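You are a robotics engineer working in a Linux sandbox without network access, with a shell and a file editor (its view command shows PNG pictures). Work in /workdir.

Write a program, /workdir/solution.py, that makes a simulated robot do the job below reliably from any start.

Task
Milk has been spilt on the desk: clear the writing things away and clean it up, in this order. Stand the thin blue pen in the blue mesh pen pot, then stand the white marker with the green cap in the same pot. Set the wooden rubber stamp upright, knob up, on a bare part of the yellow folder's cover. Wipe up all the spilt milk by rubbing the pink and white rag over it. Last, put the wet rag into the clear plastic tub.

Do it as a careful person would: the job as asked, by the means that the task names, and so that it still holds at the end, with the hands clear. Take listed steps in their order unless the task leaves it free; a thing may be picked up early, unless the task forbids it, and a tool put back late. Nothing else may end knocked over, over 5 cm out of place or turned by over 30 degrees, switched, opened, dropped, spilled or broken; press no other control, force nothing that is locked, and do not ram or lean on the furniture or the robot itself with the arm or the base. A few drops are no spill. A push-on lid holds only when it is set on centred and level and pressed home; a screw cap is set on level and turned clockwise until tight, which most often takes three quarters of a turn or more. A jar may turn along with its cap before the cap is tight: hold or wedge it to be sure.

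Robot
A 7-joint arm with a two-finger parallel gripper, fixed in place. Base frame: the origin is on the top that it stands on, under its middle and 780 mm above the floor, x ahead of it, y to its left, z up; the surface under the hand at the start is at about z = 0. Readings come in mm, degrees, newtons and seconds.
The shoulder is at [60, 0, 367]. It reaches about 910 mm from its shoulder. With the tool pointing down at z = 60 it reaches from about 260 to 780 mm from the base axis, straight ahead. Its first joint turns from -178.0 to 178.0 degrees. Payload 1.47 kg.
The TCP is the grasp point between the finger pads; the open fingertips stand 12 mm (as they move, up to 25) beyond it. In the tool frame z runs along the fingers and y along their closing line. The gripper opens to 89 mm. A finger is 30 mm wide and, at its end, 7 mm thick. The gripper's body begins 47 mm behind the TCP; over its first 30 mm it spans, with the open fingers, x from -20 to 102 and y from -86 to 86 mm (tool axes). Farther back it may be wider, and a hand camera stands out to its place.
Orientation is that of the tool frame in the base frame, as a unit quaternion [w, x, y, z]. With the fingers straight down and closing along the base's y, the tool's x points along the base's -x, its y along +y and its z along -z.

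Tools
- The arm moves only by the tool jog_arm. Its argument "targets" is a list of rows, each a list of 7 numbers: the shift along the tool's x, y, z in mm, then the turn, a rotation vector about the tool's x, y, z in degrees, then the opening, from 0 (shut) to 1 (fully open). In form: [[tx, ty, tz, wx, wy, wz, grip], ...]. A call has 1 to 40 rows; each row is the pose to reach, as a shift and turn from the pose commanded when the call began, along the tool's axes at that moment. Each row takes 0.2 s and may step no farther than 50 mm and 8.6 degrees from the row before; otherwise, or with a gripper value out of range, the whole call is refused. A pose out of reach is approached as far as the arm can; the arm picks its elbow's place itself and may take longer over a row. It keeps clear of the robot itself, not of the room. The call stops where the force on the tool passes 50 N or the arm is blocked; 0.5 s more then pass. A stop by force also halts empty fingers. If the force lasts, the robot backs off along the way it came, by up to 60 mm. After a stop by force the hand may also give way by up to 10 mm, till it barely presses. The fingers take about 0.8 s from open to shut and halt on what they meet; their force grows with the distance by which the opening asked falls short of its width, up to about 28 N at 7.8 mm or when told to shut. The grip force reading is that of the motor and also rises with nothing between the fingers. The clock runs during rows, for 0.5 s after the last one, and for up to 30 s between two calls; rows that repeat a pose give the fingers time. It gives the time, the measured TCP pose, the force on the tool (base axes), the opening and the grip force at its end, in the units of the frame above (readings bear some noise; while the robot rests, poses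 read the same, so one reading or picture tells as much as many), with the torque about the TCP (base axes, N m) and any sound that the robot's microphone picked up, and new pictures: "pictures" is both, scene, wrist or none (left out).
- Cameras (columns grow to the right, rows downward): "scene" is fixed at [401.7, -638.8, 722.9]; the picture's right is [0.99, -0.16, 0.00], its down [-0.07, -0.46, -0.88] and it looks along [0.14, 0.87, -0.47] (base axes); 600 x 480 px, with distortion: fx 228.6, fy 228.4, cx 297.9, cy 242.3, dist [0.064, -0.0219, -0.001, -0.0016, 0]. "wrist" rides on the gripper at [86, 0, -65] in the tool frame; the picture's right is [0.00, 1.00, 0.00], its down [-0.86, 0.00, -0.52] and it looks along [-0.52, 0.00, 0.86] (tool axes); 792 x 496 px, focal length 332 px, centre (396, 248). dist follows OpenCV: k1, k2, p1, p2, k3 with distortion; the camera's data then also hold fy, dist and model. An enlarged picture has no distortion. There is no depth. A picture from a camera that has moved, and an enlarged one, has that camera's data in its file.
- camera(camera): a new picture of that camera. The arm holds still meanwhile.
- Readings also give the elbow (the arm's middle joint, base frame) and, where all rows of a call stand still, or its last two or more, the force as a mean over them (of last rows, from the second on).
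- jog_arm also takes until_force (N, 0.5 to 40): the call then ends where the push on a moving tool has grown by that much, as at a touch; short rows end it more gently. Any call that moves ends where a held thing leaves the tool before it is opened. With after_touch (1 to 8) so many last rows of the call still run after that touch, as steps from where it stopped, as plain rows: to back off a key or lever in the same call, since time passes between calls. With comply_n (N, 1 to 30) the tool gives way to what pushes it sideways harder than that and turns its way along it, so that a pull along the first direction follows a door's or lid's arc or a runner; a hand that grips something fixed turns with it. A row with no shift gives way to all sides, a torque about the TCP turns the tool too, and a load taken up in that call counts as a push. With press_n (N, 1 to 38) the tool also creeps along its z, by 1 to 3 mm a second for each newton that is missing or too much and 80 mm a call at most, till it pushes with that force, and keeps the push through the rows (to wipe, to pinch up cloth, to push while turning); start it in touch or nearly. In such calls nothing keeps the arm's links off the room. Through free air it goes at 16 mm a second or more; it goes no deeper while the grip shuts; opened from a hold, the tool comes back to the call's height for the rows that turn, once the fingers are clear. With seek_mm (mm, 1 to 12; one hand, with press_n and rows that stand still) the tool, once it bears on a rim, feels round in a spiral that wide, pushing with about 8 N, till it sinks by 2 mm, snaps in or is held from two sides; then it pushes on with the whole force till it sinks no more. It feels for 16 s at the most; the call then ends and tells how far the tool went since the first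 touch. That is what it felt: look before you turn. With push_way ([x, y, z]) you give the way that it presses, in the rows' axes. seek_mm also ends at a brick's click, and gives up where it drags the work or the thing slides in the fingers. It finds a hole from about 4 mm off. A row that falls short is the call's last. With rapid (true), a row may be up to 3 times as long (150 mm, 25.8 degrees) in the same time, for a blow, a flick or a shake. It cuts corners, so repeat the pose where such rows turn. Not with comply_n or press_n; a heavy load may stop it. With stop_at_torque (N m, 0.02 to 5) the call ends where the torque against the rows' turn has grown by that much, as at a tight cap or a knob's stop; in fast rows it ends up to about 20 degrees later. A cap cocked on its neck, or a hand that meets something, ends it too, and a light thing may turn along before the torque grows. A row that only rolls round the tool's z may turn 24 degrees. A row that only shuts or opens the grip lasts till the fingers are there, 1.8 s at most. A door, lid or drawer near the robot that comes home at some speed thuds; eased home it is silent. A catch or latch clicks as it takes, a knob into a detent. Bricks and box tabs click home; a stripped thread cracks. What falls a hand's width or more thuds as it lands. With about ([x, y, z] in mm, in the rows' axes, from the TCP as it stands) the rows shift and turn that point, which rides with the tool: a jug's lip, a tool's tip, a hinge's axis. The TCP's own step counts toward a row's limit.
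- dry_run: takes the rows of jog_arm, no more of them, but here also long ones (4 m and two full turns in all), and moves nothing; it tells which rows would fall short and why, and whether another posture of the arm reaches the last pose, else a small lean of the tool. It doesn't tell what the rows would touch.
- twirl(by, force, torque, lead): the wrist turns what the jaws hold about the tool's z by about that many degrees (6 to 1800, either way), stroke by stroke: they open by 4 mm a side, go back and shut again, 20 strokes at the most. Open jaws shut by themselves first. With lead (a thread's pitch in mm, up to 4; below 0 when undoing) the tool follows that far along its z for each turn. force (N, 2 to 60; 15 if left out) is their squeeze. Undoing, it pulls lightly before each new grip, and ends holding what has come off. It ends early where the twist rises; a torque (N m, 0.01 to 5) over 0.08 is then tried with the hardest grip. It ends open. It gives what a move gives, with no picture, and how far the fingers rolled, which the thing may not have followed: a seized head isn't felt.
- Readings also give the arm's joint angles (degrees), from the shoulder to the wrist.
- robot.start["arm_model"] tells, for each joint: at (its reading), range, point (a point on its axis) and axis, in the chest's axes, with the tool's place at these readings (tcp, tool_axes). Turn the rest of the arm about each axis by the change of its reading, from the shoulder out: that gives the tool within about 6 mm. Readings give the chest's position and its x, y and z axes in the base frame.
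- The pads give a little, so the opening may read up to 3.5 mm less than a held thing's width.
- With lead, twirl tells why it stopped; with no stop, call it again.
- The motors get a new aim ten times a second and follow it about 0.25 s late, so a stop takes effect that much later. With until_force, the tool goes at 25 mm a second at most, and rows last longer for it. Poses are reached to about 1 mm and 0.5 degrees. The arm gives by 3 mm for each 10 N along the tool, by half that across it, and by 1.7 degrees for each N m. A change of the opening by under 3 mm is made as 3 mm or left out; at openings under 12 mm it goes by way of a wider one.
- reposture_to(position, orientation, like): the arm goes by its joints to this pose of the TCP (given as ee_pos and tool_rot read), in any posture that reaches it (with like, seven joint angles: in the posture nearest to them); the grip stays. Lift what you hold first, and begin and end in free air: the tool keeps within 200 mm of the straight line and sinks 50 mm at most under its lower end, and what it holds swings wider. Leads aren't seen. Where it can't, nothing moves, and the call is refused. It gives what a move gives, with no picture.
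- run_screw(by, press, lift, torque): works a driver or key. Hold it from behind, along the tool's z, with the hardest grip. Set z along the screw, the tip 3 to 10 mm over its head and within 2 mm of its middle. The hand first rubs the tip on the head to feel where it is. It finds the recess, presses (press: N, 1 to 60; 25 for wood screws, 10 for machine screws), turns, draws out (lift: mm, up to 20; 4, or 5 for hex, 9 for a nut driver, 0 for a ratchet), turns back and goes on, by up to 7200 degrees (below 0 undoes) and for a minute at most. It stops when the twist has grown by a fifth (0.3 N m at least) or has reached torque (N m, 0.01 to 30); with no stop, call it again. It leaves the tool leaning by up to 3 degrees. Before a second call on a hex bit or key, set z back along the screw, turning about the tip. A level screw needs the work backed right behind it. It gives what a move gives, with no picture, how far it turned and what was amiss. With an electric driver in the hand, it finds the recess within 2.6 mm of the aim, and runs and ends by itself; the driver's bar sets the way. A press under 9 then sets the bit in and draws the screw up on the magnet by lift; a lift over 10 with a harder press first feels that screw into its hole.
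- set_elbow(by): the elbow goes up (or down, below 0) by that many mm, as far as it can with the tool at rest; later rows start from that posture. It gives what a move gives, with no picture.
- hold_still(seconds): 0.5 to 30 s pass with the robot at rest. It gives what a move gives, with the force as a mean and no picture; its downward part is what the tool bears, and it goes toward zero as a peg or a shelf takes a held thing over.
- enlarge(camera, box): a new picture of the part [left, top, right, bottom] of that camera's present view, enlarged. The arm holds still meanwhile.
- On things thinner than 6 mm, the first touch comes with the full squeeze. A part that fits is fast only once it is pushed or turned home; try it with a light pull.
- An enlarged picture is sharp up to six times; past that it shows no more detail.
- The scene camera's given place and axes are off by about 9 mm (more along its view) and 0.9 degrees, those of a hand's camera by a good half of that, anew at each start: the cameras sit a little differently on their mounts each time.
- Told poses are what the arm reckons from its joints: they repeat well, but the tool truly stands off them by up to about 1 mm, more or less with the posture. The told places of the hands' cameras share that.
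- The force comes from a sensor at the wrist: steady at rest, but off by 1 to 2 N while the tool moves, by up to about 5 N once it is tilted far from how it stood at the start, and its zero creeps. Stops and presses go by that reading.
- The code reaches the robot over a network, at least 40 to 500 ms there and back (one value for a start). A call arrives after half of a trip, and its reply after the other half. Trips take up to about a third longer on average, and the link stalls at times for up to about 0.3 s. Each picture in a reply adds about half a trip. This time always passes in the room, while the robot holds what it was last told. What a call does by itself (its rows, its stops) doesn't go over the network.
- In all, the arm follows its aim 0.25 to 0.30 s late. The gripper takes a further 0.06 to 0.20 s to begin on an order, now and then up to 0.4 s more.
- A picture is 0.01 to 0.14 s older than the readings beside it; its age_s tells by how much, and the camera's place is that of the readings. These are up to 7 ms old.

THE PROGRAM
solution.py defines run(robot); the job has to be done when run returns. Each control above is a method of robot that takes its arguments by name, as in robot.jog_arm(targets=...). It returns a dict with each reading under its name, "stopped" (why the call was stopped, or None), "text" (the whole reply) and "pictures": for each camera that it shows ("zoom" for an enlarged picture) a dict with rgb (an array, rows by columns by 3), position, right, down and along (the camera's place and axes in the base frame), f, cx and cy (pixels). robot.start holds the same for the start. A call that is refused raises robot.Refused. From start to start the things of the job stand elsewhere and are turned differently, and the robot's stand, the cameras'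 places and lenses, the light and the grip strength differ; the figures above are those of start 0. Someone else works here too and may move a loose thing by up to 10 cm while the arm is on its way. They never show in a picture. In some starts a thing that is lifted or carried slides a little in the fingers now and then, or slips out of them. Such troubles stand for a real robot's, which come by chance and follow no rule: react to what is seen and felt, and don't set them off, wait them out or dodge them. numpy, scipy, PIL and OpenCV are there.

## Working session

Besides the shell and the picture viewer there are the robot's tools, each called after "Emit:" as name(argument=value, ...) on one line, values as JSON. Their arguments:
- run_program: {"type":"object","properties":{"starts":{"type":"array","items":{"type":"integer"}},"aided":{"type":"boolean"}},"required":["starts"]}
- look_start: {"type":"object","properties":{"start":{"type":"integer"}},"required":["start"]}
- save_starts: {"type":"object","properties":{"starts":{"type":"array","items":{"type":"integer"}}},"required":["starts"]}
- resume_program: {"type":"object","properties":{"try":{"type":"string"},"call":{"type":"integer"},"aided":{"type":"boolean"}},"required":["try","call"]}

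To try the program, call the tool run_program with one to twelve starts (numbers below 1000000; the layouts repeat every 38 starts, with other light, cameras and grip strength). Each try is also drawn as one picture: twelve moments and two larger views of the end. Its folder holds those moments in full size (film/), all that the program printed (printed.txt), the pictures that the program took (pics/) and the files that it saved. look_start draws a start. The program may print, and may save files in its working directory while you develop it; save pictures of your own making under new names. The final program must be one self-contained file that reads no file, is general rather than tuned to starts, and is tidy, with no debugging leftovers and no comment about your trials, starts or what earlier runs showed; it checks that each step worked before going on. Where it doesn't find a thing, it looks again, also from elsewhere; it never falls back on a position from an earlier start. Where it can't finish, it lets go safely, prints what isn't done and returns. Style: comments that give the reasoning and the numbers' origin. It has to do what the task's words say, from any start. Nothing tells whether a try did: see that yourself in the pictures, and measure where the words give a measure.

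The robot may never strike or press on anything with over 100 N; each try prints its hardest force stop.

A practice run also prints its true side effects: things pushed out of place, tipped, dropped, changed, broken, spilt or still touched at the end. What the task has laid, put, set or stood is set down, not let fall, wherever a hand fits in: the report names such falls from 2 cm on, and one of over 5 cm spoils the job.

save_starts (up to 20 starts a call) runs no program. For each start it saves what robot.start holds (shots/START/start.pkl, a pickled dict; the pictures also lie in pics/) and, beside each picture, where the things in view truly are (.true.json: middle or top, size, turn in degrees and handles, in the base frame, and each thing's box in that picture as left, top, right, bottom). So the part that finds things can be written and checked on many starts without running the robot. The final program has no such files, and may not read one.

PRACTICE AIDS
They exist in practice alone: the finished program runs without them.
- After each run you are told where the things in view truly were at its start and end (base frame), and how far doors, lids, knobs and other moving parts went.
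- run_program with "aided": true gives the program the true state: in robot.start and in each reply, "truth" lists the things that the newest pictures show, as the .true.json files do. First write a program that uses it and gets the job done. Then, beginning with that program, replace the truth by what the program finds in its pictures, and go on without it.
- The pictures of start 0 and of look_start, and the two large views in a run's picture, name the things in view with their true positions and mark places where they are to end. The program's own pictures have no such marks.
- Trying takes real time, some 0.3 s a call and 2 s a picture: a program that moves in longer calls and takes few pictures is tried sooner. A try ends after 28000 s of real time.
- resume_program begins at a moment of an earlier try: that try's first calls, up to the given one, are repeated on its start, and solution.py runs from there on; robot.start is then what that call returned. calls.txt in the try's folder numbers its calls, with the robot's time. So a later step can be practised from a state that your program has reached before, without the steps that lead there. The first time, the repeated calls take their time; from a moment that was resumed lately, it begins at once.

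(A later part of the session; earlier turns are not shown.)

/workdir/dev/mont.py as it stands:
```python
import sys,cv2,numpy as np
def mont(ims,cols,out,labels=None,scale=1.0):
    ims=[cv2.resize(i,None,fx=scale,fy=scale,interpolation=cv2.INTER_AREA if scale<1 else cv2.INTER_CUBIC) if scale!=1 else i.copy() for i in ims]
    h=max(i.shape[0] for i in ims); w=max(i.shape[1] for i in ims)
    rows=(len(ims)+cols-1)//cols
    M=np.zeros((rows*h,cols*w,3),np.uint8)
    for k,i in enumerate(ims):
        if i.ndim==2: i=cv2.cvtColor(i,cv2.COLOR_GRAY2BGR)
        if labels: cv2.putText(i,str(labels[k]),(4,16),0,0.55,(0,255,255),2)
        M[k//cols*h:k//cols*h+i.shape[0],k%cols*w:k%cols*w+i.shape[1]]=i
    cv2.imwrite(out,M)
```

View /workdir/tmp/a.png

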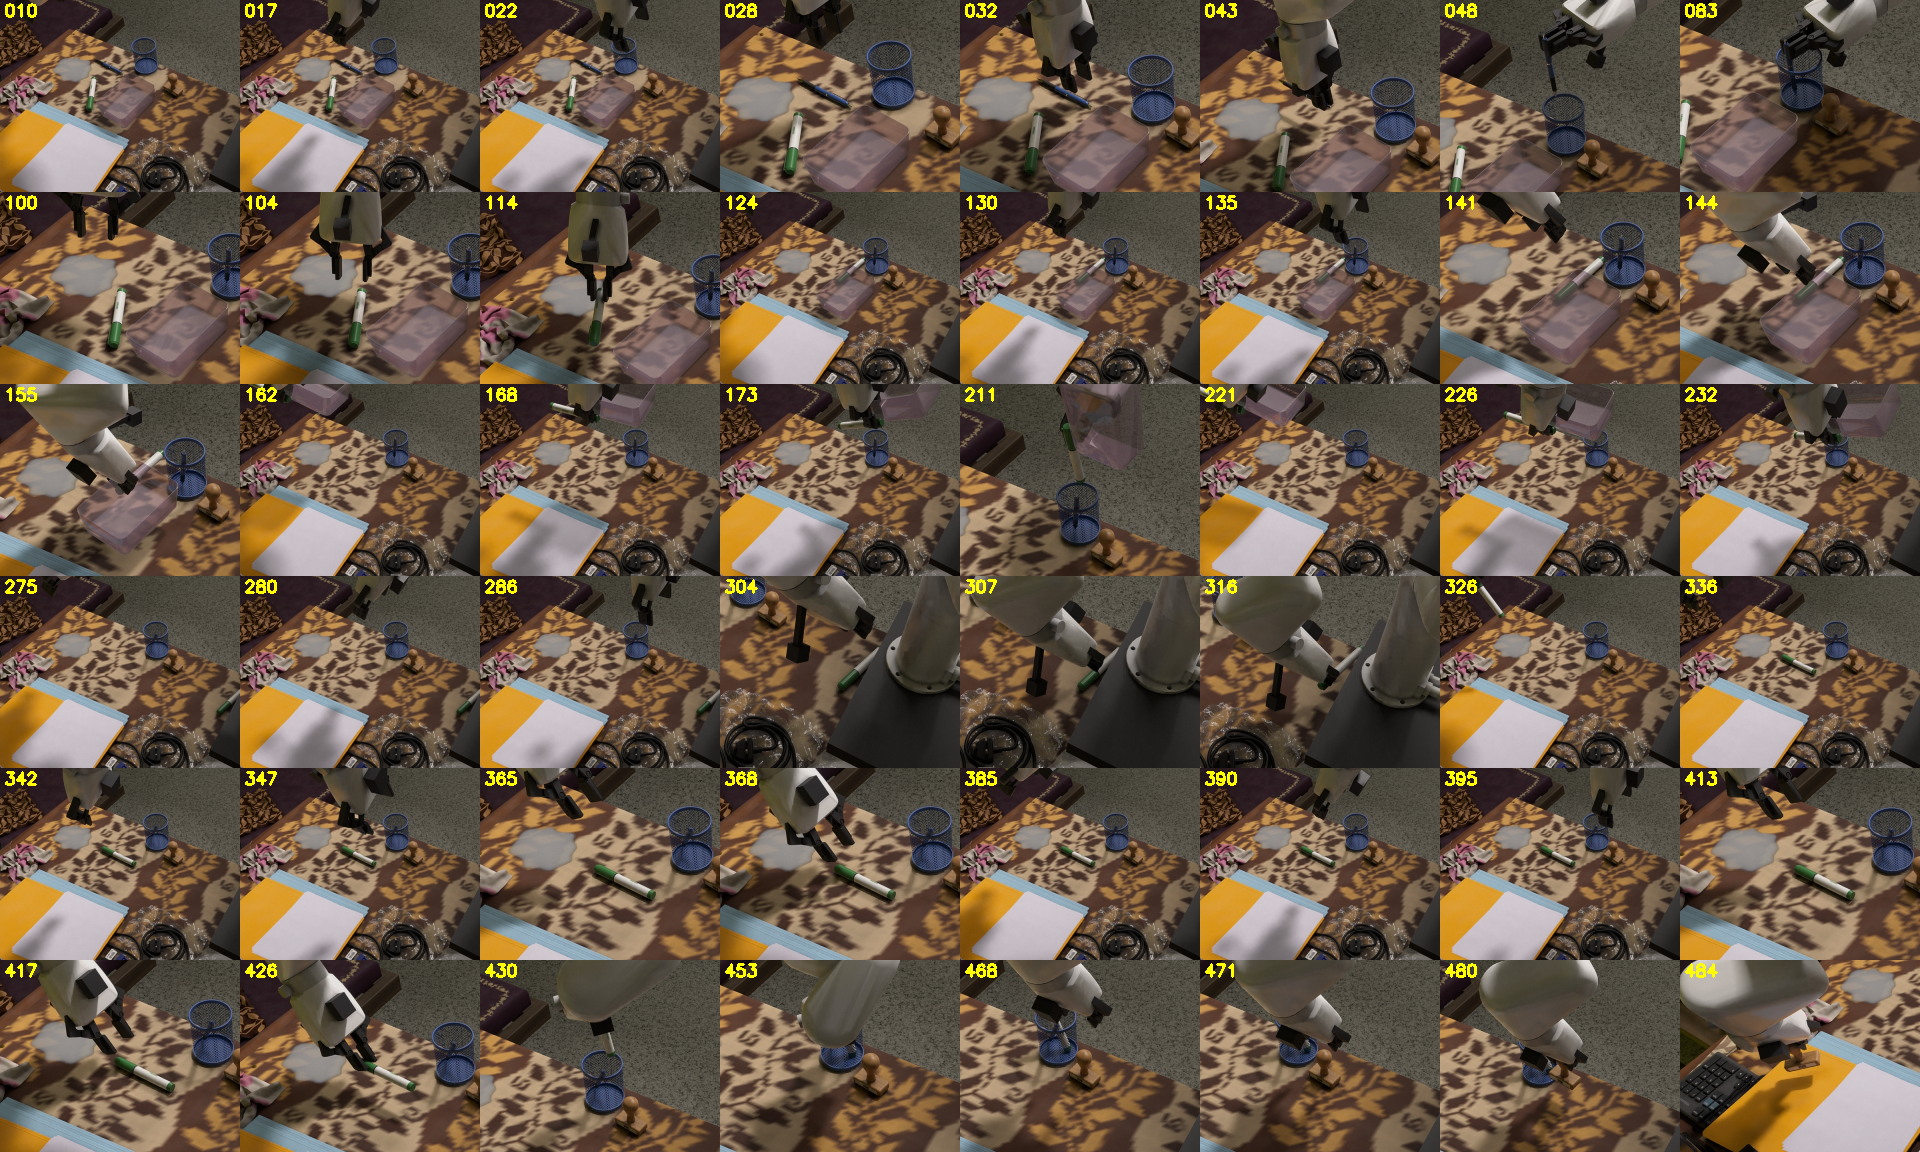

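```bash
cd /workdir && ls runs/030_start5014/pics/ | grep png | awk -F_ '$1>=120 && $1<=215' | tr '\n' ' '; python - <<'EOF'
import glob,cv2,sys
sys.path.insert(0,'dev')
from mont import mont
f=[glob.glob(f'runs/030_start5014/pics/{n}_*.png')[0] for n in (140,141,143,144,154,155)]
mont([cv2.resize(cv2.imread(x),(640,440),interpolation=cv2.INTER_AREA) for x in f],3,'tmp/a.png',[x.split('/')[-1][:-4] for x in f])
EOF
sed -n 88,150p runs/030_start5014/calls.txt | tr '\n' ';'
```

```text
121_wrist.png 123_wrist.png 124_zoom.png 127_wrist.png 129_wrist.png 130_zoom.png 132_wrist.png 134_wrist.png 135_zoom.png 140_wrist.png 141_zoom.png 143_wrist.png 144_zoom.png 154_wrist.png 155_zoom.png 159_wrist.png 161_wrist.png 162_zoom.png 165_wrist.png 167_wrist.png 168_zoom.png 170_wrist.png 172_wrist.png 173_zoom.png 176_wrist.png 178_wrist.png 180_wrist.png 182_wrist.png 184_wrist.png 186_wrist.png 189_wrist.png 191_wrist.png 193_wrist.png 196_wrist.png 198_wrist.png 200_wrist.png 202_wrist.png 204_wrist.png 207_wrist.png 210_wrist.png 211_zoom.png 88 145.4 s jog_arm;89 146.5 s hold_still;90 147.8 s jog_arm;91 147.9 s dry_run;92 150.1 s jog_arm;93 150.2 s camera;94 150.4 s enlarge;95 152.2 s dry_run;96 156.0 s jog_arm;97 157.3 s jog_arm;98 158.9 s jog_arm;99 160.9 s reposture_to;100 161.0 s camera;101 162.6 s reposture_to;102 162.8 s camera;103 162.9 s enlarge;104 166.7 s reposture_to;105 166.8 s camera;106 170.7 s reposture_to;107 170.8 s camera;108 170.9 s enlarge;109 172.9 s reposture_to;110 173.0 s camera;111 174.9 s reposture_to;112 175.0 s camera;113 175.2 s enlarge;114 184.5 s jog_arm;115 187.4 s reposture_to;116 187.5 s dry_run;117 187.6 s camera;118 187.8 s enlarge;119 193.3 s jog_arm;120 193.4 s camera;121 193.6 s enlarge;122 195.1 s hold_still;123 197.9 s jog_arm;124 199.5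 s jog_arm;125 200.6 s hold_still;126 206.2 s jog_arm;127 206.3 s dry_run;128 207.8 s jog_arm;129 207.9 s camera;130 208.0 s enlarge;131 208.3 s dry_run;132 211.3 s jog_arm;133 214.7 s reposture_to;134 214.8 s camera;135 216.2 s reposture_to;136 216.3 s camera;137 216.5 s enlarge;138 220.3 s reposture_to;139 220.4 s camera;140 224.3 s reposture_to;141 224.4 s camera;142 224.6 s enlarge;143 226.6 s reposture_to;144 226.7 s camera;145 228.6 s reposture_to;146 228.7 s camera;147 228.8 s enlarge;148 232.3 s reposture_to;149 232.4 s camera;150 234.3 s reposture_to;
```

View /workdir/tmp/a.png

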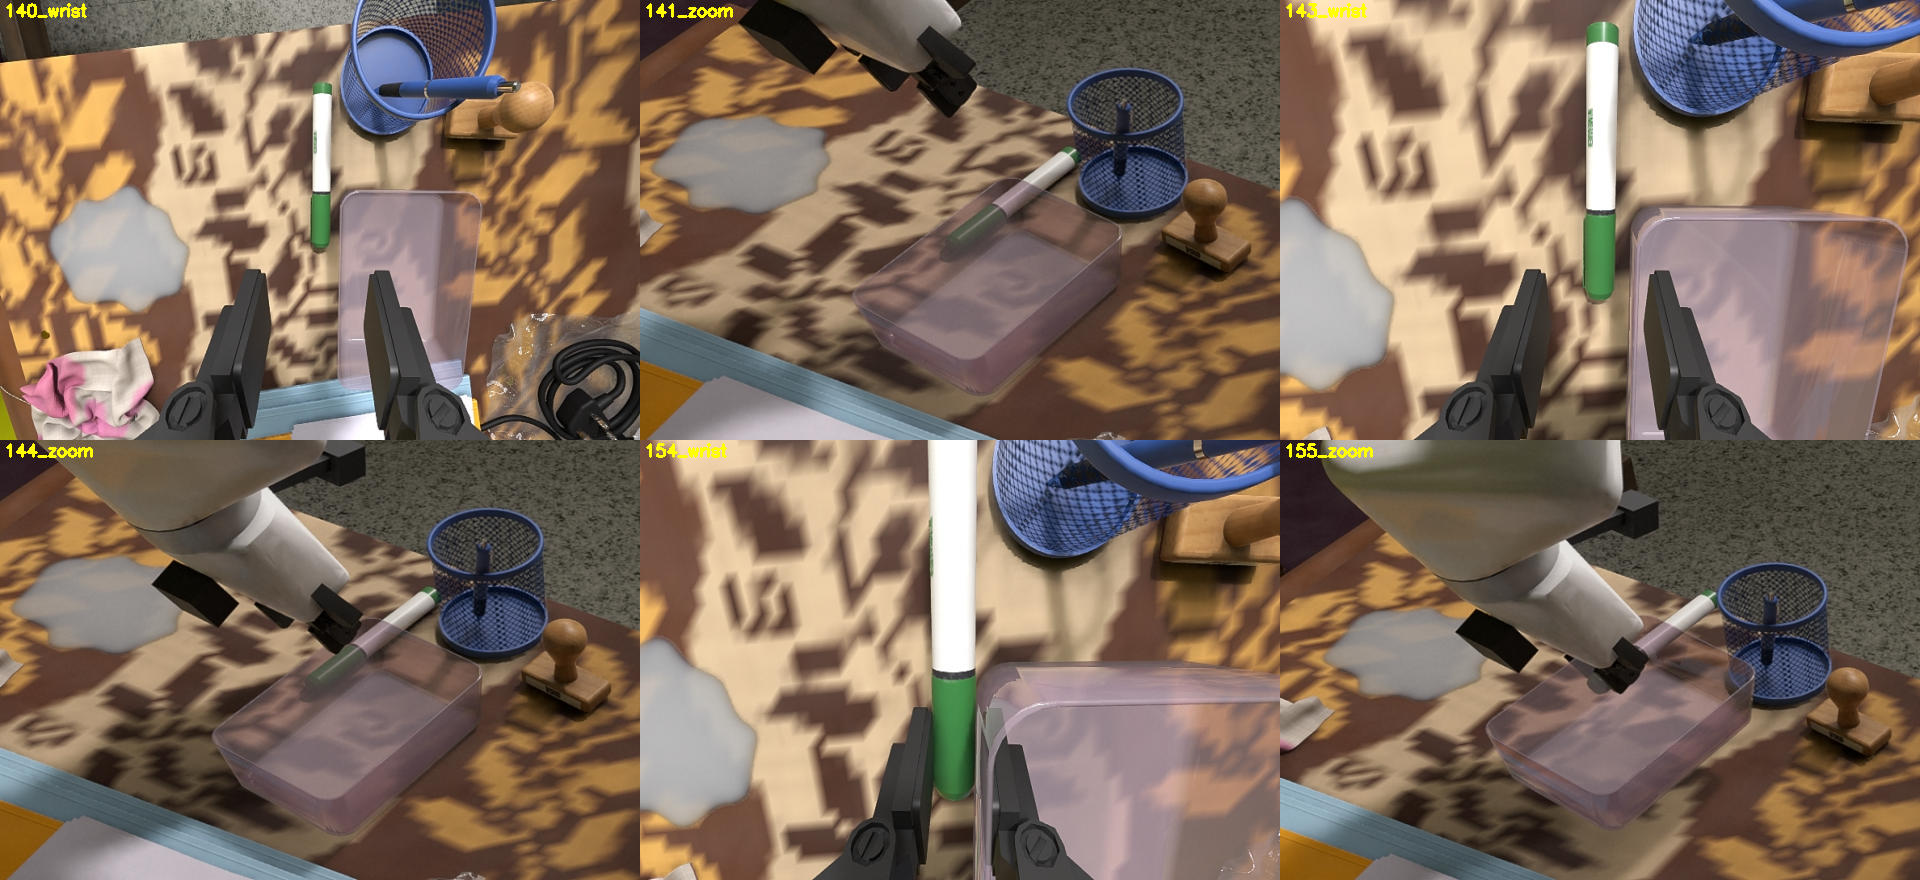

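```bash
cd /workdir && md5sum solution.py && wc -l src/* && cat src/p6*
```

```text
253de94bfbaac2dbc033d4cdc6609833  solution.py
   407 src/p1_geometry.py
   222 src/p2_arm.py
   244 src/p3_view.py
   306 src/p4_find.py
   305 src/p5_scene.py
   256 src/p6_plan.py
   218 src/p7_eyes.py
   322 src/p8_job.py
    65 src/p9_run.py
  2345 total


# ----------------------------------------------------------------------------------
# Candidate poses. Each function gives tool poses with their costs; the arm's reach is
# weighed afterwards. Called again after a fresh look, it lists them in the same order.
# All places to put something down are asked for alike: (scene, thing, grip, opening).
# ----------------------------------------------------------------------------------

Candidates = namedtuple("Candidates", "poses cost")
Plan = namedtuple("Plan", "cost index pose joints")
HOVER = 55.0      # the hand comes down to a grip from this far above it
WIPING_ROOM = 11.0      # kept between other things and the wiping arm,
BUNCH = 22.0            # or the bunched rag of this radius round the tips


def plans(scene, candidates, rise, near, swing=170):
    """The candidates that the arm can come straight down to from `rise` above, best first.

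    What has once barred the hand's way may not show in the pictures. So poses cost more as
    far as they are like a barred one: within a pot's width, and from the same side.
    """
    poses, costs = candidates
    for barred in scene.barred:
        costs = costs + 6 * ramp(length(poses.pos - barred.pos), 80, 20) \
            * ramp(angle_between(poses.rot[:, :, 2], barred.rot[:, 2]), 90, 20)
    options = rank(costs, [shifted(poses, rise * UP), poses], scene.solids(), near, swing)
    return [Plan(cost, index, pick(poses, index), joints) for cost, index, joints in options]


def with_clearance(poses, cost, solids, opening, wanted=14.0):
    """Adds the cost of the hand's clearance, for the poses that aren't ruled out already."""
    cost, open_ = cost.astype(float), np.isfinite(cost)
    cost[open_] += tightness(hand_gap(solids, pick(poses, open_), opening), wanted)
    return Candidates(poses, cost)


def leaning(azimuth, tilt):
    """Directions that lean from straight down toward the azimuth."""
    tilt = np.radians(tilt)[:, None]
    return np.sin(tilt) * heading(azimuth) - np.cos(tilt) * UP


def viewpoints(eyes, target, tops):
    """Tool poses with the camera at the eyes, on the target, and the picture's top as given."""
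    aim = unit(target - eyes)
    rot = frame(aim, np.cross(aim, tops)) @ frame(CAMERA_AIM, np.array([0, 1.0, 0])).T
    return Pose(eyes - rot @ CAMERA_PLACE, rot)


def grips(scene, thing, opening):
    """Grips across a thing's axis, with the fingers slanting toward the end that is to go down."""
    pose, ground = scene.poses[thing], scene.ground(thing)
    axis = pose.rot[:, 2]
    hold, slant, roll, flip = combinations(range(len(thing.holds)), thing.slants,
                                           np.arange(0.0, 360, 5), [1, -1])
    place, cost = np.array(thing.holds, float)[hold].T
    point, down = pose.pos + np.outer(place, axis), -np.outer(np.sign(place), axis)
    across = turn(axis, roll) @ unit(np.cross(UP, axis) + [0, 1e-3, 0])
    inward = np.cross(across, down)
    angle = np.radians(slant)[:, None]
    rot = frame(np.cos(angle) * down + np.sin(angle) * inward, flip[:, None] * across)

    # A thin thing is taken with the pads' lower corners, a thick one with their middles.
    shut = 2 * thing.radius
    on_pad = np.outer(-np.clip(rot[:, 2, 0] / 0.4, -1, 1), [max(15 - thing.radius, 0), 0, 0]) \
        + [0, 0, fingertip(shut) - min(12, 1.6 * thing.radius)]
    pos = point - apply(rot, on_pad)
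    sunk = ground - pos[:, 2] + np.maximum(tip_drop(rot, opening), tip_drop(rot, shut))
    pos -= inward * (np.maximum(sunk, 0) / np.maximum(-inward[:, 2], 0.2))[:, None]
    # How far the pads reach past the axis: with too little, the thing is squeezed out.
    corners = pos[:, None] + tip_corners(shut) @ rot.mT
    bite = dot(corners - point[:, None], inward[:, None]).max((1, 2))

    cost = cost + ((slant - thing.best_slant) / 25) ** 2 + tightness(bite, 4.6, 1.2)
    cost[(rot[:, 2, 2] > -0.3) | (np.abs(across[:, 2]) > 0.45)] = np.inf
    beneath = [FOLDER] if ground > 6 else []
    return with_clearance(Pose(pos, rot), cost, scene.solids(thing, *beneath), opening)


def put_downs(scene, thing, grip, goals, cost, rise, opening):
    """Tool poses that lower a held thing straight down to the goals without touching anything."""
    solids = scene.solids(thing, FOLDER)
    clearance = np.min([gap_at(solids, shifted(goals, share * rise * UP), thing.spheres)
                        for share in (0, 0.2, 0.4, 0.6, 0.8)], 0)
    poses = compose(goals, invert(grip))
    cost = np.where(poses.rot[:, 2, 2] < 0.1, cost + tightness(clearance, 16, -3), np.inf)
    return with_clearance(poses, cost, scene.solids(thing), opening)


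def into_pot(scene, stick, grip, opening):
    """The stick's free end goes to the pot's floor; it leans a little toward where it may rest."""
    offsets = np.vstack([[0, 0, 0], 11 * circle(8), 21 * circle(12)])
    foot, azimuth, tilt, spin = combinations(range(len(offsets)), np.arange(0.0, 360, 45),
                                             [5.0, 12.0, 19.0], np.arange(0.0, 360, 20))
    upward = -leaning(azimuth + 180, tilt)
    free_end = math.copysign(1, grip.rot[:, 2] @ (grip.pos - [0, 0, fingertip(0)]))
    goals = Pose(scene.poses[POT].pos + offsets[foot] + POT.floor * UP + stick.half * upward,
                 frame(-free_end * upward, heading(spin)))
    # Leaning on the near rim, it leaves room for the next; its head should not overhang the spill.
    to_milk = unit(scene.chart.points[scene.milk].mean(0) - scene.poses[POT].pos)
    cost = 0.08 * np.abs(11 - dot(offsets[foot], heading(azimuth))[:, 0]) \
        + 0.7 * np.maximum(heading(azimuth) @ to_milk, 0)
    return put_downs(scene, stick, grip, goals, cost, stick.rise, opening)


def aside(scene, thing, grip, opening):
    """A thing lies or stands on the freest part of the desk, with both fingers equally low."""
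    spots, room = scene.free_spots(scene.milk)
    spots = spots[np.argsort(-room)[:24:4]]
    if thing is STAMP:
        goals = spread(spots, yaws(30))
    else:
        lying = yaws(30)[:, None] @ turn([0, 1, 0], 90.0) @ yaws(15)
        goals = spread(spots + thing.radius * UP, lying.reshape(-1, 3, 3))
    tools = goals.rot @ grip.rot.T
    cost = 10 * np.abs(tools[:, 2, 1]) + 3 * (1 + tools[:, 2, 2])
    return put_downs(scene, thing, grip, goals, cost, thing.rise, opening)


def onto_cover(scene, stamp, grip, opening):
    """The stamp stands square on the sloping cover, well within the bare part at any turn.

    The low end is preferred: it rests on the desk, while the high end rests on the keyboard.
    """
    spots = scene.on_cover(scene.chart.points[::5, ::5].reshape(-1, 3))
    margin = scene.bare_room(spots) - length(stamp.half[:2])
    spots, margin = spots[margin > 8], margin[margin > 8]
    goals = spread(spots, scene.poses[FOLDER].rot @ yaws(20))
    cost = np.repeat(tightness(margin, 28) + 0.3 * (spots[:, 2] - spots[:, 2].min()), 18)
    return put_downs(scene, stamp, grip, goals, cost, stamp.rise, opening)


def upright_hands(toward, tilts):
    """Orientations with a level closing line, leaning any way; and a cost for leaning much."""
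    azimuth, tilt, flip = combinations(toward + np.arange(0.0, 360, 20), tilts, [1, -1])
    return frame(leaning(azimuth, tilt), flip[:, None] * heading(azimuth + 90)), (tilt / 35) ** 2


def at_tips(points, rots):
    """Tool poses whose shut fingertips are at the points, the lowest corner at their height."""
    pos = points - fingertip(0) * level(rots[..., 2])
    return Pose(pos + tip_drop(rots, 0.0)[..., None] * UP, np.broadcast_to(rots, pos.shape + (3,)))


def pinches(scene, opening):
    """Pinches near the rag's middle, so that it hangs short. The tips stay 2 mm off the desk."""
    middle = scene.chart.points[scene.rag].mean(0)
    spots = middle + np.vstack([[0, 0, 0], 15 * circle(6), 30 * circle(8)])
    rots, tilting = upright_hands(bearing(middle), [5.0, 20.0, 30.0, 40.0, 50.0])
    spot, rot = combinations(range(len(spots)), range(len(rots)))
    depth = lookup(scene.chart.depth(scene.rag).astype(np.float32), scene.chart.cell(spots))
    cost = (length(spots - middle)[spot] / 18) ** 2 + tightness(depth, 25, 8)[spot] + tilting[rot]
    return with_clearance(at_tips(spots[spot] + 2 * UP, rots[rot]), cost, scene.solids(), opening)


def zigzag(points, angle):
    """Strokes at the angle that cover the points. They lie 22 mm apart: a finger is 30 wide."""
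    axes = turn(UP, angle)
    along, across = (points @ axes)[:, :2].T
    path = []
    for number, y in enumerate(np.linspace(across.min() + 5, across.max() - 5,
                                           2 + int(np.ptp(across) / 22))):
        xs = along[np.abs(across - y) < 11]
        if len(xs):
            stroke = np.linspace(xs.min(), xs.max(), 2 + int(np.ptp(xs) / 22))[::(-1) ** number]
            path += [(x, y, 0) for x in stroke]
    return np.array(path) @ axes.T


def broom(points, pivot, closing):
    """Tool poses with the shut tips just over the points, and the fingers pointing from a pivot."""
    return at_tips(points + 2 * UP, frame(points - pivot, closing))


class Sweep:
    """A way to hold the hand for wiping, and the posture at the hub, from which all is checked."""

    def __init__(self, scene, hub, pivot, closing, joints):
        self.scene, self.hub, self.joints = scene, hub, joints
        self.poses = functools.partial(broom, pivot=pivot, closing=closing)

    def safe(self, ways):
        """For ways out from the hub: whether hand and arm get to each step, and their postures."""
        solids, postures = self.scene.solids(), tracked(self.joints, ways)
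        tips = ways.pos + fingertip(0) * ways.rot[..., 2]
        clearance = np.min([hand_gap(solids, ways, 0.0), link_gap(solids, postures, ways, 35),
                            gap(solids, tips[..., None, :], BUNCH)], 0)
        return np.minimum.accumulate(clearance) >= WIPING_ROOM, postures

    def outward(self, points):
        return self.hub + (points - self.hub) * np.linspace(0, 1, 16)[:, None, None]

    def drawn_in(self, points):
        """The points, moved toward the hub as far as it takes to be safe."""
        ways = self.outward(points)
        steps = np.maximum(self.safe(self.poses(ways))[0].sum(0) - 1, 0)
        return ways[steps, np.arange(len(steps))]

    def strokes(self, area, angle):
        """A zigzag over the area that begins and ends at the hub."""
        return np.vstack([self.hub, self.drawn_in(zigzag(area, angle)), self.hub])

    def landing(self, wet):
        """A dry spot where the rag comes down, to be rubbed into the milk and not laid on it.

        Gives that spot and the posture over it, or None.
        """
        spots, room = self.scene.free_spots(wet)
        cost = tightness(room, 75) + length(spots - self.hub) / 100
        spots = spots[np.argsort(cost)[:150]]
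        glide = self.poses(self.outward(spots))
        lift = glide.pos[-1] + np.linspace(0, RAG.rise, 8)[:, None, None] * UP
        safe, postures = self.safe(Pose(np.vstack([glide.pos, lift]),
                                        np.vstack([glide.rot, glide.rot[[-1] * 8]])))
        first = safe[-1].argmax()
        return (spots[first], postures[-1, first]) if safe[-1, first] else None


def best_sweep(scene, area, wet, near):
    """The sweep that gets nearest to all points of the area and has a landing; or None.

    The fingers point away from a pivot 380 mm behind their tips, like a broom. So they lean
    outward only where the reach asks for it, and the low wrist hardly moves past the pot.
    """
    spots, room = scene.free_spots(None)      # the hub is a roomy spot near the area's middle
    hub = spots[np.argmin(length(spots - area.mean(0)) + 4 * np.maximum(55 - room, 0))]
    azimuth, tilt, closing = combinations(np.arange(0.0, 360, 20), [6.0, 14.0, 22.0, 30.0, 38.0],
                                          np.arange(0.0, 360, 30))
    pivots, closings = hub - 380 * leaning(azimuth, tilt), heading(closing)
    samples = area[np.random.default_rng(0).permutation(len(area))[:24]]
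    stations = broom(np.vstack([hub, samples])[:, None], pivots, closings)
    crowding = tightness(hand_gap(scene.solids(), stations, 0.0), 2 * WIPING_ROOM, WIPING_ROOM)
    cost = crowding[0] + np.minimum(crowding, 40).mean(0) + (tilt / 35) ** 2
    options = rank(cost, list(map(Pose, *stations)), scene.solids(), near,
                   forfeit=40, shortlist=100)[:40]
    sweeps = [Sweep(scene, hub, pivots[i], closings[i], joints) for _, i, joints in options]
    # The ranking lets the elbow swing freely; followed out from the hub, the arm may fall short.
    short = [option.cost + 0.5 * length(sweep.drawn_in(samples) - samples).mean()
             for option, sweep in zip(options, sweeps)]
    return next((sweeps[i] for i in np.argsort(short) if sweeps[i].landing(wet)), None)


def into_tub(scene, rag, grip, opening):
    """The tips end 30 mm over the tub's floor, on the folded rag, which is widest along their x."""
    tub = scene.poses[TUB]
    rots, cost = upright_hands(bearing(tub.rot[:, 0]), [1.0, 12.0, 24.0, 36.0])
    cost = cost + 8 * (rots[:, :, 1] @ tub.rot[:, 0]) ** 2
    return with_clearance(at_tips(tub.pos + 30 * UP, rots), cost, scene.solids(), opening, 8)


def rag_aside(scene, rag, grip, opening):
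    """The same over the freest part of the desk."""
    spots, room = scene.free_spots(scene.milk)
    rots, cost = upright_hands(0.0, [1.0, 12.0, 24.0, 36.0])
    poses = at_tips(spots[room.argmax()] + 30 * UP, rots)
    return with_clearance(poses, cost, scene.solids(), opening)
```

```bash
cd /workdir && cat src/p8*
```

```text
# ----------------------------------------------------------------------------------
# The job
# ----------------------------------------------------------------------------------

class Job:
    def __init__(self, robot):
        self.robot, self.arm = robot, Arm(robot)
        self.eyes = Eyes(robot, self.arm)
        self.stale = True       # whether the desk has to be surveyed before going on
        self.held = None        # the thing in the fingers, and its pose in tool axes
        self.grip = None
        self.missed = {}        # where each thing has last been missed
        self.rubbed = np.False_     # where the rag has been over the desk both ways
        self.rubs, self.wiped = 0, False

    @property
    def scene(self):
        return self.eyes.scene

    def review(self, point, with_hand=True):
        """Glances for whatever has been moved meanwhile, and returns the views.

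        The fixed camera often shows what the fingers hide. If a survey has put a thing that
        seemed gone back at the same place, the survey is believed from then on.
        """
        scene, close = self.scene, [self.eyes.snap()] if with_hand else []
        fixed = self.eyes.watched(point)
        for thing, pose in list(scene.poses.items()):
            believed = thing in self.missed and length(self.missed[thing] - pose.pos) < 4
            if believed or thing in scene.lost or not scene.has_moved(thing, close, fixed):
                continue
            if not (thing is POT and scene.follow_pot(close + fixed, fixed)):
                self.missed[thing] = pose.pos
                raise Trouble(f"the {thing.name} is no longer where it was")
        return close + fixed

    def need(self, *things):
        for thing in things:
            if thing in self.scene.lost:
                raise Trouble(f"the {thing.name} is nowhere to be seen")
        if self.scene.milk is None:
            raise Trouble("no spilt milk is to be seen")

    def barred(self, pose, words):
        """Notes a pose that the hand has failed to get to, and gives the trouble to raise."""
        self.scene.barred.append(pose)
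        return Trouble(words)

    # Holding

    def hold(self, thing, grip):
        """Notes what is held. Shutting has drawn its axis into the plane between the pads."""
        axis = grip.rot[:, 2] * [1, 0, 1]
        self.held, self.grip = thing, Pose(grip.pos * [1, 0, 1], frame(axis, grip.rot[:, 1]))
        self.arm.load = carried(self.grip, thing.spheres)

    def still_holds(self):
        """The pads give up to 3.5 mm, and a clip or a slanting hold adds a few."""
        return self.held.radius < self.arm.width < 2 * self.held.radius + 14

    def check_held(self):
        if not self.still_holds():
            raise Trouble(f"the {self.held.name} isn't in the fingers")

    def let_go(self, opening):
        self.arm.set_jaws(opening)
        self.held, self.arm.load, self.arm.limp = None, NO_LOAD, False

    def measure_grip(self, views):
        """Sees whether the held thing has swung about the closing line, or slid in the pads."""
        thing, tool, grip = self.held, self.arm.pose, self.grip
        if thing is RAG:
            return
        views = [view.showing_load() for view in views]
        self.scene.prepare(thing, views)
        axis = grip.rot[:, 2]
        place = ((fingertip(0) - 8) * UP - grip.pos) @ axis
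        pinched = grip.pos + place * axis

        def doubt(poses):
            """One view lacks depth: the axis stays between the pads, small changes are likelier."""
            local = compose(invert(tool), poses)
            seen_from_thing = apply(local.rot.mT, pinched - local.pos)
            change = np.abs(seen_from_thing[:, 2] - place) + angle_between(local.rot[..., 2], axis)
            return 0.004 * change + 0.005 * length(level(seen_from_thing)) ** 2

        reach = 24 if thing is STAMP else 60
        swing, along = combinations(np.arange(-66.0, 67, 2), np.arange(-reach, reach + 1, 4))
        turns = turn([0, 1, 0], swing)
        starts = Pose(pinched + apply(turns, np.outer(along - place, axis)), turns @ grip.rot)
        found = fit(thing, compose(tool, starts), views,
                    freedoms([[2], [0.7], [2]] * tool.rot.T, [2 * tool.rot[:, 1]]), doubt=doubt)
        # It has to beat the unchanged grip clearly, given the cameras' remaining error of 2 mm.
        now, errors = compose(tool, grip), np.stack(combinations(*[[-2, 0, 2]] * 3), -1)
        unchanged = score(thing, spread(now.pos + errors, now.rot[None]), views).max()
        if found.score > max(unchanged + 0.13, thing.sure - 0.15):
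            self.hold(thing, compose(invert(tool), found.pose))

    # Pen, marker and stamp

    def choose_grip(self, thing, destination):
        """The grip that is best for both taking the thing and putting it down; and its opening."""
        scene, choices = self.scene, []
        for margin, cost in ((22, 0.0), (13, 1.5)):
            opening = 2 * thing.radius + margin
            options = plans(scene, grips(scene, thing, opening), HOVER, self.arm.joints)
            for plan in options[:3]:
                grip = compose(invert(plan.pose), scene.poses[thing])
                ends = plans(scene, destination(scene, thing, grip, opening), thing.rise,
                             plan.joints, 90)
                if ends:
                    choices.append((cost + plan.cost + 0.5 * ends[0].cost, plan, opening))
            if choices and min(choice[0] for choice in choices) < 5:
                break
        if not choices:
            raise Trouble(f"the {thing.name} can't be reached")
        return min(choices, key=lambda choice: choice[0])[1:]

    def still_good(self, plan, candidates):
        """The plan's pose as a fresh look has it; None if that is blocked now or far off."""
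        if plan.index >= len(candidates.cost):
            return None
        pose = pick(candidates.poses, plan.index)
        same = length(pose.pos - plan.pose.pos) < 20 and np.trace(pose.rot.T @ plan.pose.rot) > 2.93
        return pose if same and candidates.cost[plan.index] < plan.cost + 3 else None

    def check_way(self, thing, pose, opening):
        """Looks whether the hand still fits at a grip, and gives the views."""
        views = self.review(pose.pos)
        if hand_gap(self.scene.solids(thing, FOLDER), pose, opening) < 0:
            raise Trouble(f"something has come into the way of the {thing.name}")
        return views

    def reach_for(self, thing, plan, opening):
        """Brings the hand to just over a grip, and gives the views of its last look.

        Something may be put in the way at any time. So the hand first stops above all loose
        things (the pen stands 145 mm high in the pot), looks, and feels its way down from there.
        """
        arm = self.arm
        arm.set_jaws(opening)
        if not arm.come_over(plan, HOVER, 185, self.scene.solids()):
            raise self.barred(plan.pose, f"there is no way to the {thing.name}")
        self.check_way(thing, plan.pose, opening)
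        arm.go(shifted(plan.pose, HOVER * UP), until_force=5)
        return self.check_way(thing, plan.pose, opening)

    def take(self, thing, destination):
        arm, scene = self.arm, self.scene
        plan, opening = self.choose_grip(thing, destination)
        pose = plan.pose
        self.reach_for(thing, plan, opening)
        lies_low = pose.pos[2] - tip_drop(pose.rot, opening) < scene.ground(thing) + 1.5
        if arm.touch_down(pose, 3 if lies_low else 0) > 5:
            raise self.barred(pose, f"the fingers met something over the {thing.name}")
        arm.set_jaws(0)
        scene.earlier.pop(thing, None)
        self.hold(thing, compose(invert(arm.pose), scene.poses.pop(thing)))
        self.check_held()
        arm.go(*arm.way_up(HOVER), speed=90)
        self.check_held()
        self.measure_grip(self.review(arm.pose.pos))

    def bring_over(self, destination, target, opening):
        """Carries the held thing over its place, and gives the pose to sink to."""
        arm, scene, thing = self.arm, self.scene, self.held
        for _ in range(4):
            options = plans(scene, destination(scene, thing, self.grip, opening), thing.rise,
                            arm.joints, 90)
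            if not options:
                if target is not None:      # to be taken up again by another grip
                    self.set_aside()
                raise Trouble(f"the {thing.name} can't be put down as it was held")
            plan = self.eyes.in_plain_view(options, thing.rise)
            if not arm.carry(plan, thing.rise, scene.solids()):
                raise self.barred(plan.pose, f"there is no way to carry the {thing.name}")
            self.check_held()
            self.measure_grip(self.review(plan.pose.pos))
            pose = self.still_good(plan, destination(scene, thing, self.grip, opening))
            if pose is not None:
                arm.go(shifted(pose, thing.rise * UP))
                return pose
        raise Trouble(f"the {thing.name} doesn't come to rest over its place")

    def release(self, target, opening, rise):
        """Lets go and draws back, once the fixed camera shows that the target is still there."""
        arm, scene = self.arm, self.scene
        self.check_held()
        if target is not None:      # the hand's camera is too close now to make it out
            aimed_at = scene.poses[target].pos
            self.review(aimed_at, with_hand=False)
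            if length(scene.poses[target].pos - aimed_at) > 15:
                raise Trouble(f"the {target.name} has moved away")
        if self.held is not RAG:
            scene.poses[self.held] = compose(arm.pose, self.grip)
        self.let_go(opening)
        arm.go(shifted(arm.pose, rise * UP), speed=65)
        arm.set_jaws(FULL_OPENING)

    def put(self, destination, target=None):
        opening = 2 * self.held.radius + 20
        pose = self.bring_over(destination, target, opening)
        if not self.arm.set_down(pose):
            raise self.barred(pose, f"the {self.held.name} doesn't touch down where it should")
        self.release(target, opening, 70)

    def place(self, thing, destination, target, arrived):
        """Takes a thing to its place, unless it is there already, and looks whether it stays."""
        scene = self.scene
        if self.held is None:
            if arrived(thing):
                return
            self.take(thing, destination)
        self.put(destination, target)
        views = self.eyes.look_at(at_height(scene.poses[thing].pos, 60))
        seen = [each for each in RIGID
                if each in (target, thing) and views and scene.search(each, views)]
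        if thing not in seen or not arrived(thing):
            raise Trouble(f"the {thing.name} isn't seen where it belongs")

    def stand_pen(self):
        self.need(PEN, POT)
        self.place(PEN, into_pot, POT, self.scene.in_pot)

    def stand_marker(self):
        self.need(MARKER, POT)
        self.place(MARKER, into_pot, POT, self.scene.in_pot)

    def set_stamp(self):
        self.need(STAMP)
        self.place(STAMP, onto_cover, FOLDER, self.scene.on_bare_cover)

    # Rag and milk

    def check_rag(self, views):
        if self.scene.rag_has_moved(views):
            raise Trouble("the rag is no longer where it was")

    def pinch_rag(self):
        """Gathers a fold between the fingers and lifts the rag until it hangs free."""
        arm, scene, opening = self.arm, self.scene, 70.0
        if scene.rag is None:
            raise Trouble("the rag is nowhere to be seen")
        options = plans(scene, pinches(scene, opening), HOVER, arm.joints)
        if not options:
            raise Trouble("the rag can't be reached")
        pose = options[0].pose
        self.check_rag(self.reach_for(RAG, options[0], opening))
        arm.follow(pose, until_force=12)
        self.check_rag(self.review(pose.pos))
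        arm.set_jaws(0)
        self.held, arm.load, arm.limp = RAG, RAG.spheres, True
        self.check_held()
        arm.go(shifted(arm.pose, RAG.rise * UP), speed=90)
        self.check_held()

    def lay_rag(self, destination, target=None):
        """Lowers the hanging rag slowly, so that it folds up under the fingers."""
        pose = self.bring_over(destination, target, 40.0)
        self.arm.go(shifted(pose, 60 * UP), speed=50)
        self.arm.follow(pose, until_force=6)
        self.release(target, 40.0, 110)

    def rub(self, wet):
        """Lands the rag beside the wet and rubs two zigzags that cross; tells if it found a way."""
        arm, scene, chart = self.arm, self.scene, self.scene.chart
        if self.held is None:
            self.pinch_rag()
        area = chart.points[chart.grown(wet, 10)]
        sweep = best_sweep(scene, area, wet, arm.joints)
        if sweep is None:
            return False
        landing, joints = sweep.landing(wet)
        if not arm.travel(joints, scene.solids()):
            raise Trouble("there is no way to the spill")
        self.check_held()
        self.review(sweep.hub)
        now = sweep.landing(wet)
        if now is None or length(now[0] - landing) > 1:
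            raise Trouble("something has come into the way of the rag")
        arm.go(shifted(sweep.poses(landing), 38 * UP), speed=60)
        arm.touch_down(shifted(sweep.poses(landing), 2 * UP), 3)
        self.rubs, crossed = self.rubs + 1, True
        for angle in bearing(sweep.hub) + np.array([0, 90]):
            self.check_held()
            self.review(sweep.hub)
            path = sweep.strokes(area, angle)
            arm.wipe(sweep.poses(path), scene.solids())
            crossed = crossed & chart.swept(path, 18)      # the rag cleans about 25 mm to each side
        # Whether its fringe has cleaned what the fingers can't get to is left to the eye.
        self.rubbed = self.rubbed | (crossed if (crossed & wet).sum() > 0.2 * wet.sum() else wet)
        arm.go(shifted(arm.pose, RAG.rise * UP), speed=90)
        self.check_held()
        return True

    def wipe_milk(self):
        """A thin film hardly shows: all of the spill is rubbed, and then whatever still shows."""
        self.need()
        scene = self.scene
        while not self.wiped:
            seen = self.eyes.look_for_milk()
            scene.milk = scene.milk | seen
            wet = seen | scene.chart.opened(scene.milk & ~self.rubbed, 3)
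            if wet.any() and self.rubs < 10 and self.rub(wet):
                continue
            if seen.any() or not self.rubs:
                raise Trouble("there is milk that the rag doesn't get to")
            self.wiped = True

    def stow_rag(self):
        self.need(TUB)
        scene = self.scene
        if self.held is None:
            if scene.rag_in_tub(scene.survey):
                return
            self.pinch_rag()
        self.lay_rag(into_tub, TUB)
        views = self.eyes.look_at(scene.poses[TUB].pos + 30 * UP)
        if not (views and scene.search(TUB, views) and scene.rag_in_tub(views)):
            raise Trouble("the rag isn't seen in the tub")
```

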